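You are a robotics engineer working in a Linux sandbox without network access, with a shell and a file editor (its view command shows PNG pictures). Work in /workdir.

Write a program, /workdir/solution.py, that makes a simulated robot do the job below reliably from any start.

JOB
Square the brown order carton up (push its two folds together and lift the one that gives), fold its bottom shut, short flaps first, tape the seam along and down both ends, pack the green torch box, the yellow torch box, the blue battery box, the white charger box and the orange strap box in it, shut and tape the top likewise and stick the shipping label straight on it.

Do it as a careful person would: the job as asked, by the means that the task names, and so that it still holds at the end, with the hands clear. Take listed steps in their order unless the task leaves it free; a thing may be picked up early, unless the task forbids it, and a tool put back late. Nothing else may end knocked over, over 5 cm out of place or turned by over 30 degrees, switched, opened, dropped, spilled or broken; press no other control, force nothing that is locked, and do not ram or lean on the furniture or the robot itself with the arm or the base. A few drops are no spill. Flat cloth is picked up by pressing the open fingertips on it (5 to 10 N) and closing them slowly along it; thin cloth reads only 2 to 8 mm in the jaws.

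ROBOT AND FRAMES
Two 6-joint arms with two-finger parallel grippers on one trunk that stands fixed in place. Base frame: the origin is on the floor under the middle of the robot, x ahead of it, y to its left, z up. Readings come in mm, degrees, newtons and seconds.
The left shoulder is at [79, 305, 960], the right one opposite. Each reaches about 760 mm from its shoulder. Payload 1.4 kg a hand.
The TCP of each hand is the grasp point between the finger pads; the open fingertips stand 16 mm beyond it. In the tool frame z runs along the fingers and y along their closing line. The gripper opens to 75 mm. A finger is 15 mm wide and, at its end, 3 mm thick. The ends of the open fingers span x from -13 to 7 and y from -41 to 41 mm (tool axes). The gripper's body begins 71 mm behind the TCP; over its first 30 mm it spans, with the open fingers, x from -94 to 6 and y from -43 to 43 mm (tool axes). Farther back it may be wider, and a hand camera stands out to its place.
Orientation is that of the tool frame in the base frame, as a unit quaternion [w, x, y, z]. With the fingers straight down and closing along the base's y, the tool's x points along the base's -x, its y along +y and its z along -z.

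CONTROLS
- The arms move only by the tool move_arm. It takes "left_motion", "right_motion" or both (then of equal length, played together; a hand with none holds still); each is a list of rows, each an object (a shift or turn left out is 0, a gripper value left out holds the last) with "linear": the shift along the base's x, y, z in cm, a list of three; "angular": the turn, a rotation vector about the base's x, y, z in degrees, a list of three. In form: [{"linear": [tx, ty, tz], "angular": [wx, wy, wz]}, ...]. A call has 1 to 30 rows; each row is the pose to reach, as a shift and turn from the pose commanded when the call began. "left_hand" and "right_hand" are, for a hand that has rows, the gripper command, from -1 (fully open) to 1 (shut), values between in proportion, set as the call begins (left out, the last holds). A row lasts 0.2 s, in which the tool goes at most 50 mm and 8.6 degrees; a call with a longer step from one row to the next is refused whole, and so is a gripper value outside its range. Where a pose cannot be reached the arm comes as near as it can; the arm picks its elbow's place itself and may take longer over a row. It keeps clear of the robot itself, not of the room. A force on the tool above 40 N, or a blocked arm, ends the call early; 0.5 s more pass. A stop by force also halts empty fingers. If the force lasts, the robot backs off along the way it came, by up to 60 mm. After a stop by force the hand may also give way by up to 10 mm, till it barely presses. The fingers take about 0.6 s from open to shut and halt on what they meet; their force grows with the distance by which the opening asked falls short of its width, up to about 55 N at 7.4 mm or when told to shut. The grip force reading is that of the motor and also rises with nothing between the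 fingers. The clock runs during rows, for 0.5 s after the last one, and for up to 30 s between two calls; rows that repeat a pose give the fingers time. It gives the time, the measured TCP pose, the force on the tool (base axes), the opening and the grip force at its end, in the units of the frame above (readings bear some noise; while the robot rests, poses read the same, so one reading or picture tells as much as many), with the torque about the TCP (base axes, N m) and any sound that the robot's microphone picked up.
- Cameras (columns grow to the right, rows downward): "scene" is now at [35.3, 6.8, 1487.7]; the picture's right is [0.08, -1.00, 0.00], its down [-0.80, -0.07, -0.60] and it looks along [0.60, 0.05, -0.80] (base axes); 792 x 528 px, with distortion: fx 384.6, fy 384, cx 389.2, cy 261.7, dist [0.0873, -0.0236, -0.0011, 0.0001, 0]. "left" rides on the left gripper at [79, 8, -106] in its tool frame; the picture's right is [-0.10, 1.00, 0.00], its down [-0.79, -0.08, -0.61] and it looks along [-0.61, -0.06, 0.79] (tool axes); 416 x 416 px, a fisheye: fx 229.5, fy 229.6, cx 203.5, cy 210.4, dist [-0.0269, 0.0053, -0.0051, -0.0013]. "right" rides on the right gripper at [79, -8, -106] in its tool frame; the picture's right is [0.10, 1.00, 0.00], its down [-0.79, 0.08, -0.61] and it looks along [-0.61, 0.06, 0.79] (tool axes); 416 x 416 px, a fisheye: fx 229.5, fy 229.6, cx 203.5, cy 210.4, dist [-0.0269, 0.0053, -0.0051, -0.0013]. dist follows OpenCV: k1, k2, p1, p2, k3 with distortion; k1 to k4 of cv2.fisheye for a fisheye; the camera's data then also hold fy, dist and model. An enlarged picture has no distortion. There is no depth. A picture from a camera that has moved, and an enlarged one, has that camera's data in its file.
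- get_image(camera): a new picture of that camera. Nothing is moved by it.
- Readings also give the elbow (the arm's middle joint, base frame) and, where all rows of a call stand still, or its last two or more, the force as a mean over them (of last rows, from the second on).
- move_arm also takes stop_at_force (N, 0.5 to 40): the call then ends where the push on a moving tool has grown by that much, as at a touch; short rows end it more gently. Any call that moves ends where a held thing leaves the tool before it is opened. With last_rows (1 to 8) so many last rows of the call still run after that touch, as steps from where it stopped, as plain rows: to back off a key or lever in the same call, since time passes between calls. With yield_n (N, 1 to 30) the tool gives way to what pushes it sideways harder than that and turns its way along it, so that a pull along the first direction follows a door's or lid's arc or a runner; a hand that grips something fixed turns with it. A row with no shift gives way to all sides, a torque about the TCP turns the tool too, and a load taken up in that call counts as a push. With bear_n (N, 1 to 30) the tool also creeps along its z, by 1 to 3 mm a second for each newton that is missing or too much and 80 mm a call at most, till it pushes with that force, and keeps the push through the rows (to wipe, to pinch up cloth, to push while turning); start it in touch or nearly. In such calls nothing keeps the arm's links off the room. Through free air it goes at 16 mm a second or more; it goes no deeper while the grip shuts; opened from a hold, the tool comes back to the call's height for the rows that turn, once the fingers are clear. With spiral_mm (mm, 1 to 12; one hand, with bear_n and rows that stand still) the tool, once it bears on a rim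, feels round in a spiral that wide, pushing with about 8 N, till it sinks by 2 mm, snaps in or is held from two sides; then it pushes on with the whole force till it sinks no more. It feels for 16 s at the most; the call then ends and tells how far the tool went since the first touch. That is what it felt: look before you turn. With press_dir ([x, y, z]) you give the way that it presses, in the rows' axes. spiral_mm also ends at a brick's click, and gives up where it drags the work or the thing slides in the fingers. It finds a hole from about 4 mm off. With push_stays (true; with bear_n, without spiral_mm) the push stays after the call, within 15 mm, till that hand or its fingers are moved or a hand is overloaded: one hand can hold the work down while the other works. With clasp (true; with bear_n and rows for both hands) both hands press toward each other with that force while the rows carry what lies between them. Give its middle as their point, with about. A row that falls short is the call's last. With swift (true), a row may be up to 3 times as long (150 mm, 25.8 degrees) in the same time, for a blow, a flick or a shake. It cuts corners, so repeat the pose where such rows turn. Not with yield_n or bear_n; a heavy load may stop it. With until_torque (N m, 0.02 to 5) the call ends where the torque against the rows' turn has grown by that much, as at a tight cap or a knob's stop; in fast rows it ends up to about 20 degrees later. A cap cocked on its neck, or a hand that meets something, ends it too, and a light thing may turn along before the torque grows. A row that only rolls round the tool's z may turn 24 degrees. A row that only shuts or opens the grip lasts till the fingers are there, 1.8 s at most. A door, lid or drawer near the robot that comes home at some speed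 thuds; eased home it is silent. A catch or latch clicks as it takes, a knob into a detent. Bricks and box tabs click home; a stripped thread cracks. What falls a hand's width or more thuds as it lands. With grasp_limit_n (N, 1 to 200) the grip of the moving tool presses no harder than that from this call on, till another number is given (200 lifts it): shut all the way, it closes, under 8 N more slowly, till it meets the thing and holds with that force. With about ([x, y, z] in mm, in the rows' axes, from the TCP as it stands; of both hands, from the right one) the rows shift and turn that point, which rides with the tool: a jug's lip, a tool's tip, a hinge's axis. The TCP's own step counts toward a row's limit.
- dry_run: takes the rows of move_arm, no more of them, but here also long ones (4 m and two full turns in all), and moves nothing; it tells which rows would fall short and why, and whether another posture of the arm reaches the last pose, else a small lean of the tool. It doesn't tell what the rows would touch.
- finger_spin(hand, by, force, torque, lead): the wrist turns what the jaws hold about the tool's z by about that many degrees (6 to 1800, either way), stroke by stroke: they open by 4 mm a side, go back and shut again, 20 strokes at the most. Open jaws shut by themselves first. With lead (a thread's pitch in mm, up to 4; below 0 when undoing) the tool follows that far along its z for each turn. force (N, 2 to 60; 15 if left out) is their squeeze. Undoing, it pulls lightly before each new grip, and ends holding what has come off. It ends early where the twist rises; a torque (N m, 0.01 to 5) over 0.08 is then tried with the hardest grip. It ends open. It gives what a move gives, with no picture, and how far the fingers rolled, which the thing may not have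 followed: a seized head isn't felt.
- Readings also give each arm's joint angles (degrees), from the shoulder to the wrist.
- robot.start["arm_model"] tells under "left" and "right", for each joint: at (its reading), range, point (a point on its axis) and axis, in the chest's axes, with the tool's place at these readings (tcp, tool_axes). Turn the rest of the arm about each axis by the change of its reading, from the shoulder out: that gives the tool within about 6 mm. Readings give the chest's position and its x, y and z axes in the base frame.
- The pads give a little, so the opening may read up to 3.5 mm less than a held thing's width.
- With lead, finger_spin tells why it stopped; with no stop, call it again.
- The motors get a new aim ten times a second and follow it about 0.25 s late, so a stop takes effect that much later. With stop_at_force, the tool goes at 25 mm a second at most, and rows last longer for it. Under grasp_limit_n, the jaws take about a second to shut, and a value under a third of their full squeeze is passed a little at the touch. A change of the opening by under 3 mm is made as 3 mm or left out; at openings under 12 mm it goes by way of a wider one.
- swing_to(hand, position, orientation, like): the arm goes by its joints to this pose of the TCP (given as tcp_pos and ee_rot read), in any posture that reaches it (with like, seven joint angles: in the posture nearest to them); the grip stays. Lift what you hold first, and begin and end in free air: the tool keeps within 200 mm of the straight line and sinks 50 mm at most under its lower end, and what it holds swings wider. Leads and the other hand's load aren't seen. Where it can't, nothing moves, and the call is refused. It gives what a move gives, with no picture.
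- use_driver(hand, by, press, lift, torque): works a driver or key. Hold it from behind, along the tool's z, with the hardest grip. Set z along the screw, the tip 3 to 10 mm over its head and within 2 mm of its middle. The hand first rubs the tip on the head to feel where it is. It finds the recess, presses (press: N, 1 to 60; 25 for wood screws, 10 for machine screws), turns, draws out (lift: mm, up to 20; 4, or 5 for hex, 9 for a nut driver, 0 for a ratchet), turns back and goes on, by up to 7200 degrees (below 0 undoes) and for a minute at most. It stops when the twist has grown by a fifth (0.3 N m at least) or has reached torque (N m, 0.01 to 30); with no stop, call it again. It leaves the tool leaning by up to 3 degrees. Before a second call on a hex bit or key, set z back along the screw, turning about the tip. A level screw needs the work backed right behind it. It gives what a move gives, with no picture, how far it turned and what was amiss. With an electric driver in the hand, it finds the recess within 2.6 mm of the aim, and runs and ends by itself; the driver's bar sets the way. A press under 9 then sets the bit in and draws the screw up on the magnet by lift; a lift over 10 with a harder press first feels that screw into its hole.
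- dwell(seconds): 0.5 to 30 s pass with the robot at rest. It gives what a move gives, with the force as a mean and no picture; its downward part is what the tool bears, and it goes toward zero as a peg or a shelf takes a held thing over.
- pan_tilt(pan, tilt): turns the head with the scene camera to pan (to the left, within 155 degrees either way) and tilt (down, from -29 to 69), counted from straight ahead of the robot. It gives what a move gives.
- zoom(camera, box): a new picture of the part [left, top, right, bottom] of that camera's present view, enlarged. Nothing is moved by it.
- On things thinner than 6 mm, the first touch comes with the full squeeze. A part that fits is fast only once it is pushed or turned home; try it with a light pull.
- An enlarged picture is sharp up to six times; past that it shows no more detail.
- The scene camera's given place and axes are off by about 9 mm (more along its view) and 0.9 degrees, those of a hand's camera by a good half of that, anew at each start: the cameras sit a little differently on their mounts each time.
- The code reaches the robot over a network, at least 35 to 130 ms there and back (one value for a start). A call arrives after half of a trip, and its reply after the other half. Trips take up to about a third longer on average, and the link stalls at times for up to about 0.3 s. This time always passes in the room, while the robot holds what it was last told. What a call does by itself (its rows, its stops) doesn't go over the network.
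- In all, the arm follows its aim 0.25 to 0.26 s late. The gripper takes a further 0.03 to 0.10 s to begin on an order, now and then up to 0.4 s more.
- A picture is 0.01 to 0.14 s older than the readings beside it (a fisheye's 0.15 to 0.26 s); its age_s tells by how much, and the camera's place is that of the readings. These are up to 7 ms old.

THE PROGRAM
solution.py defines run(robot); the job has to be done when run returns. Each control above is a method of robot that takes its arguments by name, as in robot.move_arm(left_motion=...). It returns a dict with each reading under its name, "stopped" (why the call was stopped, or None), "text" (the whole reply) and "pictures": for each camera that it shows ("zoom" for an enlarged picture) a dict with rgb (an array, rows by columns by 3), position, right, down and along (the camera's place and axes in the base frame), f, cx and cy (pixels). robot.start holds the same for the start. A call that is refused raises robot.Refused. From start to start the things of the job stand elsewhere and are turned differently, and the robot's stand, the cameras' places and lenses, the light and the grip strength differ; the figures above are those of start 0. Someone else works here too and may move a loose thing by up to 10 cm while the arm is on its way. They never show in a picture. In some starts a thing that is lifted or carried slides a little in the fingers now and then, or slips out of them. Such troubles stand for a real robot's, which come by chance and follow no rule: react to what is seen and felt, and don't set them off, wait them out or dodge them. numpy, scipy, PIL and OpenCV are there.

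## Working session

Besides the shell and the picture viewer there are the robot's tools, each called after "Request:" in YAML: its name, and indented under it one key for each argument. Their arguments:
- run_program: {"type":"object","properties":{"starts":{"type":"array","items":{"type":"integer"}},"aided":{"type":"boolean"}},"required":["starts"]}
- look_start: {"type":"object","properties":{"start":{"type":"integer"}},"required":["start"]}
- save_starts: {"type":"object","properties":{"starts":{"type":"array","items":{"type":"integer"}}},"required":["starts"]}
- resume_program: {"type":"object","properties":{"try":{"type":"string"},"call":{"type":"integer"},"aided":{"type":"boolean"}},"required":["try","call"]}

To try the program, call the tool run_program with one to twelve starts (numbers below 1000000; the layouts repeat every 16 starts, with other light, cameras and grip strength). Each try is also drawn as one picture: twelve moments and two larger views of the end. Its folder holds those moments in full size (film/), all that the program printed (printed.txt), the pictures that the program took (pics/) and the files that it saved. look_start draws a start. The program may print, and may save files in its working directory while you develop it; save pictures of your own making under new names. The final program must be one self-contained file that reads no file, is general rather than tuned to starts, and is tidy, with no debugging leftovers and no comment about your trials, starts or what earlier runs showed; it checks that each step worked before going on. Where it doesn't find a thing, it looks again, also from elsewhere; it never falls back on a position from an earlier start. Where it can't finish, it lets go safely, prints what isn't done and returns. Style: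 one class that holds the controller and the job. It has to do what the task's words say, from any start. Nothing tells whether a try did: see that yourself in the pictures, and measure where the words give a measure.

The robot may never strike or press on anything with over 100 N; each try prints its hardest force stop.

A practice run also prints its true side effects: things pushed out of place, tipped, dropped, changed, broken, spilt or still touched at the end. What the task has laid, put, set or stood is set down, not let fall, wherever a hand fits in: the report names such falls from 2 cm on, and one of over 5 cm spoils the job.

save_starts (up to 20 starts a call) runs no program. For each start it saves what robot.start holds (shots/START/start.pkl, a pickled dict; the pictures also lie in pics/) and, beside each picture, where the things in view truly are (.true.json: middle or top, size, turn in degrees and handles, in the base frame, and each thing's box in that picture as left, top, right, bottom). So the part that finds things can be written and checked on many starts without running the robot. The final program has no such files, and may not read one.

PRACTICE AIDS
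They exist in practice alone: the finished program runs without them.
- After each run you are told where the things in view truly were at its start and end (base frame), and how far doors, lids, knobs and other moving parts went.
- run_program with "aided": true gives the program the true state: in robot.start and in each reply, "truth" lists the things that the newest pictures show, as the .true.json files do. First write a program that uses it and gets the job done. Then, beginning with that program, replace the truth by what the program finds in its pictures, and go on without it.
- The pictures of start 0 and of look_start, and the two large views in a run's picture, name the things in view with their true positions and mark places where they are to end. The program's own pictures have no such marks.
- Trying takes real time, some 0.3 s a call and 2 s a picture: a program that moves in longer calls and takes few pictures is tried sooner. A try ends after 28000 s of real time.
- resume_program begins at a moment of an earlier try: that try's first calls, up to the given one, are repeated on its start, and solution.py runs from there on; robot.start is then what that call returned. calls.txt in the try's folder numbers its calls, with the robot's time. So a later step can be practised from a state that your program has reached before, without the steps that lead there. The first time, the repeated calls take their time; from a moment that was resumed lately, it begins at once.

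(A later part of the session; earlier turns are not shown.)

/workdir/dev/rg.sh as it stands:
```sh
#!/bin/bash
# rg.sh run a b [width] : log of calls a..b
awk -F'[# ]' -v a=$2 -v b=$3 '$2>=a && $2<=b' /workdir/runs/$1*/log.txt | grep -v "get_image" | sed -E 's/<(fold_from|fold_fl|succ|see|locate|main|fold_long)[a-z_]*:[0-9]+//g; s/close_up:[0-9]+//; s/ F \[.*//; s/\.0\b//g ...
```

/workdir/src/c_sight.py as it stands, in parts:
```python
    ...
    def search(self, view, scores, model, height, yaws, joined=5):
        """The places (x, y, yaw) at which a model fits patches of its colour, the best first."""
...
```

View /workdir/tmp/s.png

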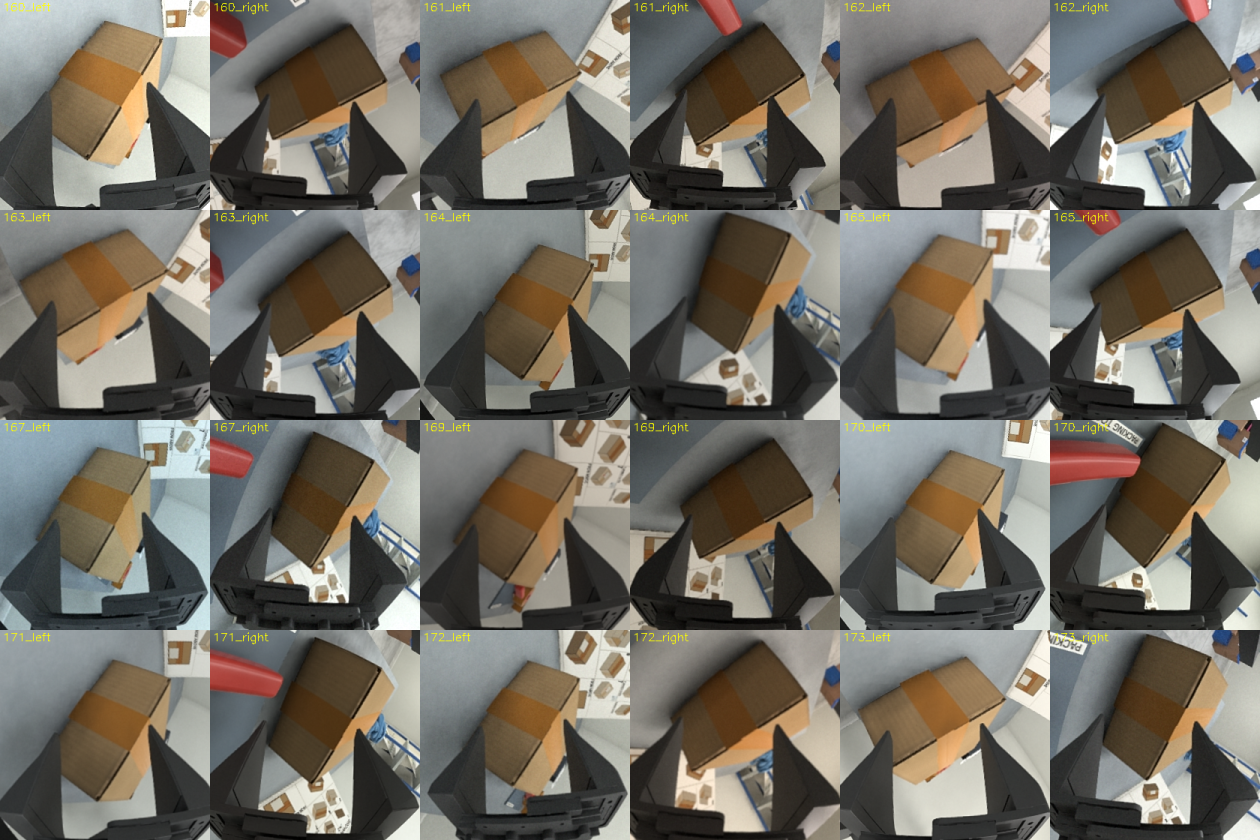

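```bash
cd /workdir && bash dev/rg.sh 161_start173 545 562 170; echo; bash dev/rg.sh 161_start169 562 590 150; echo; bash dev/rg.sh 161_start172 518 542 150 | grep -v 'zoom\|see_carton'
```

```text
#545 lay_gun:1559<put_gun_back:1587 r p 511.9 -278.4 854.4 lag 0.5 1.5 1.4
#546 travel:843<park:855 r p 117.4 -568. 1049. lag -1.4 1. -0.1
#547 zoom 529 5 790 -86 90 
#547 see_gun gun 584.2 -257.3 777. err 0.2 0.7 0. 0.7
#547 STEP 16 lay the label on the carton t=1102
#548 zoom 529 5 790 -86 90 
#548 see_carton 438.1 -0.3 4. 88.7 err 0.4 1.1 0. -0 0
#549 zoom 529 5 790 -86 90 
#549 see_label label 628.2 -421.5 823. err 0.2 -1.5 0. -0
#550 travel:843<take_label:2041 r p 519.5 -417.8 856.1 lag 1.7 1.3 -1.8
#551 zoom 529 5 790 -86 90 ktf 90.2 fbf 90 ftf 90.1 rtf 90 
#551 see_label label 628.4 -421.6 823. err 0.4 -1.6 0. 0
#552 take_label:2045<lay_label:2068 r p 552.2 -418.6 856.4 lag 0.9 1.5 -2.2
#553 take_label:2046<lay_label:2068 r p 571.3 -417.3 855.7 lag 0.7 1.4 -3.7
#554 grip:750<take_label:2047 r p 573.6 -419. 862.1 lag -1.7 3. -10.4
#555 take_label:2048<lay_label:2068 r p 520.8 -415.7 951.1 lag 0.4 -0.9 3.3
#556 zoom <label_at:2031 529 5 790 -86 90 ktf 90.2 ftf 90.1 rtf 90 
#556 label_at 569.3 -426.5 863. -1.4 fit 0.22 565 -415 893 -91 46 437.7 -1.4 790. 4
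#557 travel:843<park:855 r p 115.3 -567.3 1049. lag 0.7 0.3 -0.1
#558 zoom 529 5 790 -86 90 
#559 zoom <guesses:929 529 5 790 -86 90 
#561 zoom 529 5 790 -86 90 
#562 zoom 529 5 790 -86 90 

#562 zoom <label_at:2031 545 9 790 -85 90 ktf 90.2 rbf 89.7 rtf 90 
#562 label_at 446.6 -416.3 863. 5.2 fit 0.87 432 -417 895 -85 40 453.8 1. 790. 5
#563 travel:843<lay_label:2069 r p 414.2 -63.4 929.1 lag -0.2 0.7 -0.9
#564 zoom 545 9 790 -85 90 kbf 90 ktf 90.2 fbf 90 ftf 90.1 lbf 89.7 ltf 90 rbf 89.7 rtf 90 
#564 see_carton 457.5 -1.6 4.7 90.4 err 3.6 -2.6 0. -0.3 0
#565 lay_label:2075 r p 415.7 -63.2 866.4 lag -1.5 0.1 -1.2
#566 zoom 545 9 790 -85 90 kbf 90 ktf 90.2 fbf 90 ftf 90.1 lbf 89.7 ltf 90 rbf 89.7 rtf 90 
#566 see_carton 457.4 -1.6 4.8 90.4 err 3.5 -2.6 0. -0.2 0
#567 zoom <label_at:2031 545 9 790 -85 90 kbf 90 ktf 90.2 fbf 90 ftf 90.1 lbf 89.7 ltf 90 rbf 89.7 rtf 90 
#567 label_at 413.5 -10.2 840. 91.9 fit 0.89 411 -7 854 3 15 453.8 1. 790. 5
#568 lay_label:2075 r p 415. -63.4 855.1 lag -0.7 0.7 -6.9
#569 zoom 545 9 790 -85 90 kbf 90 ktf 90.2 fbf 90 ftf 90.1 lbf 89.7 ltf 89.9 rbf 89.7 rtf 89.9 
#569 see_carton 457.3 -1.6 4.7 90.4 err 3.5 -2.6 0. -0.3 0
#570 zoom <label_at:2031 545 9 790 -85 90 kbf 90 ktf 90.2 fbf 90 ftf 90.1 lbf 89.7 ltf 89.9 rbf 89.7 rtf 89.9 
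#570 label_at 414.3 -12.7 840. 93.5 fit 0.69 411 -8 848 3 0 453.8 1. 790. 5
#571 lay_label:2075 r p 414.7 -62.6 855.1 lag -1.4 7.3 -6.9
#572 zoom 545 9 790 -85 90 kbf 90 ktf 90.2 fbf 90 ftf 90.1 lbf 89.7 ltf 89.9 rbf 89.7 rtf 89.9 
#572 see_carton 457.3 -1.6 4.7 90.4 err 3.5 -2.6 0. -0.3 0
#573 zoom <label_at:2031 545 9 790 -85 90 kbf 90 ktf 90.2 fbf 90 ftf 90.1 lbf 89.7 ltf 89.9 rbf 89.7 rtf 89.9 
#573 label_at 414.3 -12.6 840. 93.5 fit 0.69 411 -8 848 3 0 453.8 1. 790. 5
#574 lay_label:2075 r p 416. -56.4 855.1 lag -3.7 8.5 -6.9
#575 zoom 545 16 790 -85 90 kbf 90 ktf 90.2 fbf 90 ftf 90.1 lbf 89.7 ltf 89.9 rbf 89.7 rtf 89.9 
#575 see_carton 457.4 4.4 5.2 90.4 err 3.6 -3.6 0. 0.2 0
#576 zoom <label_at:2031 545 16 790 -85 90 kbf 90 ktf 90.2 fbf 90 ftf 90.1 lbf 89.7 ltf 89.9 rbf 89.7 rtf 89.9 
#576 label_at 414.5 -6.9 840. 94.1 fit 0.64 412 -2 848 3 0 453.8 8. 790. 5
#577 lay_label:2075 r p 416.5 -46.6 855.3 lag -5.4 6. -7.1
#578 zoom 544 28 790 -84 90 kbf 90 ktf 90.2 fbf 90 ftf 90.1 lbf 89.7 ltf 89.9 rbf 89.7 rtf 89.9 
#578 see_carton 456.8 15.4 6.2 90.4 err 3.8 -3.1 0. 0.2 0
#579 zoom <label_at:2031 544 28 790 -84 90 kbf 90 ktf 90.2 fbf 90 ftf 90.1 lbf 89.7 ltf 89.9 rbf 89.7 rtf 89.9 
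#579 label_at 413.9 2.8 840. 95.3 fit 0.53 411 8 848 5 0 453. 18.4 790. 6
#579 Trouble the label is not where the fingers should hold it lay_label:2079
#580 back_off:852<let_go:2140 l p 117.3 566.8 1047.3 lag -0.6 0.1 0.1
#581 back_off:852<let_go:2140 r p 414.5 -45.3 890. lag 2.1 -1.1 10.5
#582 travel:843<park:855 l p 116.8 566.7 1049.2 lag -0.9 0.2 -0.3
#583 travel:843<park:855 r p 117. -565.5 1047.9 lag -1.1 -1.5 1. 
#584 STEP 16 lay the label on the carton t=1186
#585 zoom 577 -68 790 -92 90 
#585 see_carton 488.8 -68.7 -1. 91 err 3.3 -3.9 0. 1 0
#586 travel:843<lay_label:2069 r p 440.3 -126.1 927.7 lag -0.5 0.5 0.5
#587 zoom 577 -68 790 -92 90 kbf 90 ktf 90.1 ftf 90.1 ltf 89.8 lw 89.5 rtf 89.8 
#587 see_carton 489.2 -69.2 -1.4 91 err 3.7 -3.2 0. 0.1 89.5
#588 lay_label:2075 r p 441.2 -125.6 865.7 lag -1.4 -0.2 -0.5
#589 zoom 577 -68 790 -92 90 kbf 90 ktf 90.1 ftf 90.1 ltf 89.8 lw 89.5 rtf 89.8 
#589 see_carton 488.9 -69.5 -1.4 91 err 3.4 -3.5 0. 0.1 89.5
#590 zoom <label_at:2031 577 -68 790 -92 90 kbf 90 ktf 90.1 ftf 90.1 ltf 89.8 lw 89.5 rtf 89.8 
#590 label_at 445.6 -70.5 840. 85.8 fit 0.95 444 -68 854 -3 14 485.5 -66. 790. -1.6

#518 travel:843<take_label:2041 r p 424. -458.8 842.3 lag -0. -0.1 -1.3
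#519 see_label label 530.9 -465.4 823. err 1.9 -1.4 0. -0
#520 take_label:2045<lay_label:2068 r p 455.7 -460.5 841.8 lag 0.2 0.5 -0.9
#521 take_label:2046<lay_label:2068 r p 473. -460.6 841.3 lag 1.1 0.4 -1.2
#522 grip:750<take_label:2047 r p 475.5 -460.3 846.1 lag -1.6 0.1 -6.3
#523 take_label:2048<lay_label:2068 r p 424.1 -457.6 938.2 lag -0.1 -1.3 2.9
#524 label_at 482.7 -467. 863. -5.4 fit 0.76 470 -459 897 -94 43 461. -0.6 790. 6
#525 travel:843<lay_label:2069 r p 421.5 -66.2 939.8 lag -0.5 0.7 -0.2
#527 lay_label:2075 r p 422.2 -65.5 879.2 lag -0.7 0.1 -2.6
#529 label_at 433.9 -21.8 840. 96.1 fit 0.67 427 -18 861 3 22 461. -2.5 790. 5.9
#530 lay_label:2075 r p 406.5 -51.7 875.2 lag -0.3 0.4 1.2
#532 label_at 416.5 -7.4 840. 94.7 fit 0.60 411 -5 858 4 19 461. -2.5 790. 5.9
#532 Trouble the label is not where the fingers should hold it lay_label:2079
#533 back_off:852<let_go:2140 l p 118.8 566.6 1048. lag -0.9 0.3 0.3
#534 back_off:852<let_go:2140 r p 404.9 -51.8 897.8 lag 1.6 0.2 2.4
#535 travel:843<park:855 l p 117.4 566.4 1048.5 lag -1.5 0.6 0.4
#536 travel:843<park:855 r p 116.8 -567.9 1048.9 lag -0.8 0.9 -0. 
#537 STEP 16 lay the label on the carton t=1073
#540 travel:843<lay_label:2069 r p 419. -64.1 940.4 lag 2.3 -1. -0.8
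#542 lay_label:2075 r p 422.5 -64.7 878.9 lag -1.1 -0.7 -2.3
```

```bash
cd /workdir && bash dev/rg.sh 161_start163 496 536 170
```

```text
#496 travel:843<park:855 r p 116.4 -567.3 1049.1 lag -0.4 0.5 -0.2
#496 STEP 15 put the tape gun back t=1011
#497 zoom 530 14 790 -85 90 
#497 see_gun gun 475.3 -399.1 777. err 0.3 -2.1 0. -0.1
#498 travel:843<take_gun:1536 r p 468.5 -342.8 856.6 lag 1.9 -1.8 -0.6
#499 zoom 530 14 790 -85 90 ktf 90.2 ftf 90.1 rbf 89.7 rtf 90 
#499 see_gun gun 475.6 -399.7 777. err 0.6 -2.7 0. 0
#500 descend:754<take_gun:1540 r p 470.3 -343.4 813.8 lag 0.1 -1.2 -2.8
#501 descend:757<take_gun:1540 r p 471.3 -344.7 791.3 lag -0.9 -1.1 -3.1
#502 descend:757<take_gun:1540 r p 471.1 -344.4 769.8 lag -0.6 -1.4 -1.6
#503 grip:750<take_gun:1541 r p 470.3 -343.7 768.8 lag 0.3 -2.1 -0.6
#504 take_gun:1546<put_gun_back:1586 r p 469.4 -347.4 839.6 lag 8.7 -2.4 11.6
#505 ! travel:843<lay_gun:1554 stopped in row 21 right hand: the held thing left the tool; the commanded pose is now the measured one
#508 Trouble stopped in row 21 right hand: the held thing left the tool; the commanded pose is now the measured one travel:843<lay_gun:1554<put_gun_back:1587
#509 back_off:852<let_go:2140 l p 116.5 567.3 1048. lag 0. 0. 0.
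#510 back_off:852<let_go:2140 r p 508.3 -263.8 881.4 lag -0. -0. -0.
#511 travel:843<park:855 l p 116.4 566.8 1048.5 lag -0.5 0. 0.4
#512 travel:843<park:855 r p 116.5 -568.1 1049.1 lag -0.5 1.3 -0.2
#513 STEP 15 put the tape gun back t=1039
#514 zoom 530 14 790 -85 90 
#515 zoom <guesses:929 530 14 790 -85 90 
#516 zoom 530 14 790 -85 90 
#516 see_gun gun 497.5 -253.2 777. err 1.5 -1.2 0. 1
#517 travel:843<take_gun:1536 r p 454.3 -219.1 857. lag -0.6 -1.3 -1. 
#518 zoom 530 14 790 -85 90 ktf 90.2 ftf 90.1 ltf 90 lw 89.2 rtf 90 
#518 see_gun gun 505.1 -268.2 777. err 9.1 -16.2 0. -1
#519 zoom 530 14 790 -85 90 ktf 90.2 ftf 90.1 ltf 90 lw 89.2 rtf 90 
#519 see_gun gun 505.4 -268.9 777. err 9.4 -16.9 0. -1.1
#520 travel:843<take_gun:1536 r p 462.5 -233.8 855.4 lag 0.3 -0.7 0.6
#521 zoom 530 14 790 -85 90 ktf 90.2 ftf 90.1 ltf 90 lw 89.2 rtf 90 
#522 zoom <guesses:929 530 14 790 -85 90 ktf 90.2 ftf 90.1 ltf 90 lw 89.2 rtf 90 
#523 zoom 530 14 790 -85 90 ktf 90.2 ftf 90.1 ltf 90 lw 89.2 rtf 90 
#525 zoom 530 14 790 -85 90 ktf 90.2 ftf 90.1 ltf 90 lw 89.2 rtf 90 
#530 zoom 530 14 790 -85 90 ktf 90.2 ftf 90.1 ltf 90 lw 89.2 rtf 90 
#530 see_gun gun 499.5 -252.5 777. err 3.5 -0.5 0. 1.7
#531 zoom 530 14 790 -85 90 ktf 90.2 ftf 90.1 ltf 90 lw 89.2 rtf 90 
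#531 see_gun gun 499.1 -253.2 777. err 3.1 -1.2 0. 1.1
#532 travel:843<take_gun:1536 r p 456.2 -221.2 856.5 lag -1. 0.7 -0.5
#533 zoom 530 14 790 -85 90 ktf 90.2 ftf 90.1 ltf 90 lw 89.2 rtf 90 
#533 see_gun gun 505.5 -268.2 777. err 9.5 -16.2 0. -0.8
#534 zoom 530 14 790 -85 90 ktf 90.2 ftf 90.1 ltf 90 lw 89.2 rtf 90 
#534 see_gun gun 505.7 -268.7 777. err 9.7 -16.7 0. -0.9
#535 travel:843<take_gun:1536 r p 463.6 -235. 857.3 lag -0.6 0.6 -1.3
#536 zoom 530 14 790 -85 90 ktf 90.2 ftf 90.1 ltf 90 lw 89.2 rtf 90 
#536 see_gun gun 498.6 -252.9 777. err 2.6 -0.9 0. 1.3
#536 Trouble the tape gun could not be taken take_gun:1551<put_gun_back:1586
```

```bash
cd /workdir && python3 dev/picn.py 3 520 161_start173:556 161_start169:570,579 161_start172:529,532 161_start163:516,518,521,499; grep -n "def gun_red_parts" -A10 src/a_base.py; grep -n "^LANDED\|^LANDING\|^HANGING\|^FLAT" src/a_base.py
```

```text
354:def gun_red_parts(G):
355-    return [apply(G, disc(35, 8.5, 36, 27))] + corners([solid(G, (-87, -17, 0), (130, 21, 26))])
356-
357-
358-def gun_layers(G, from_behind):
359-    """What is red or tape on the gun; that with its side plate, which mirrors the tape; what is red; and the bare roller."""
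360-    roll, red = apply(G, disc(35, 8.5, 53, -23, 26)), gun_red_parts(G)
361-    strip = apply(G, np.vstack([disc(*ROLLER[:2], 12, -23), disc(*ROLLER[:2], 12, 24)[9:20], [(72, 46, -23), (72, 46, 24)]]))
362-    plate = apply(G, [(141, -52, -27), (-25, -29, -27), (-25, 20, -27), (70, 20, -27)])
363-    if from_behind:
364-        return [[roll, *red], [roll, plate, *red], red, [apply(G, disc(*ROLLER[:2], 10, -24, 25))]]
50:FLAT = ((-57, 0), (57, 0))
51:LANDED = ((-57, 9), (-35, 3), (-5, 0), (57, 0))
52:LANDING = ((-56, 29), (-22, 15), (18, 4), (55, 0))
53:HANGING = ((-55, 67), (-22, 49), (8, 24), (32, -2))
```

View /workdir/tmp/s.png

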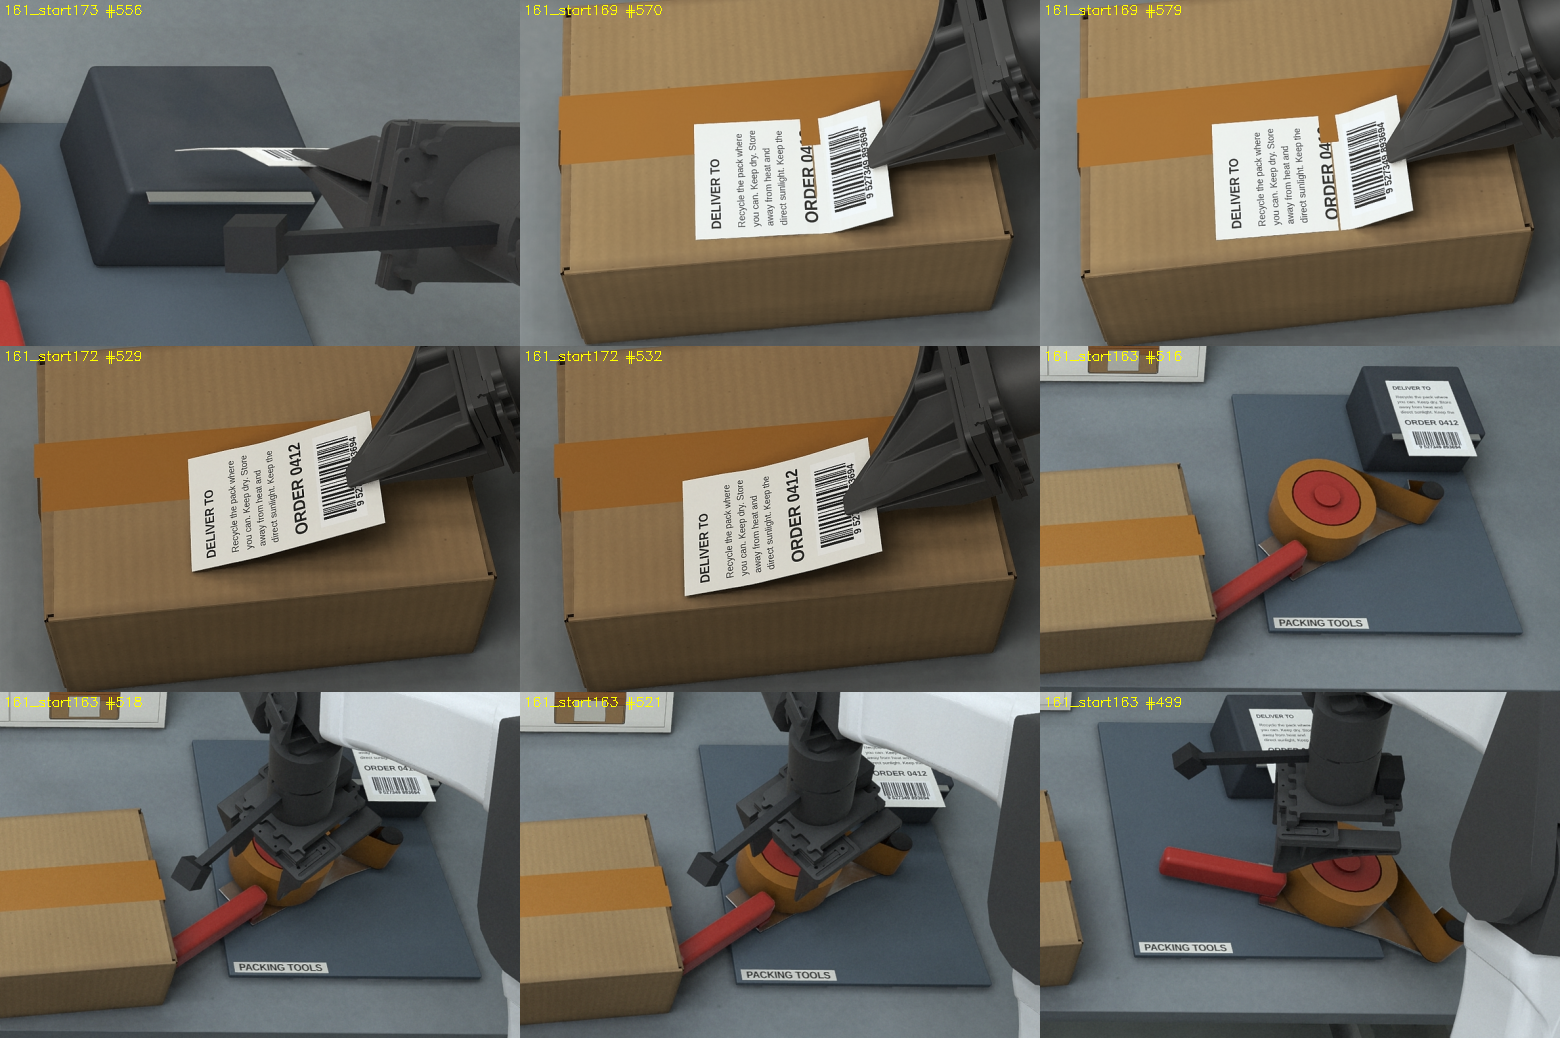

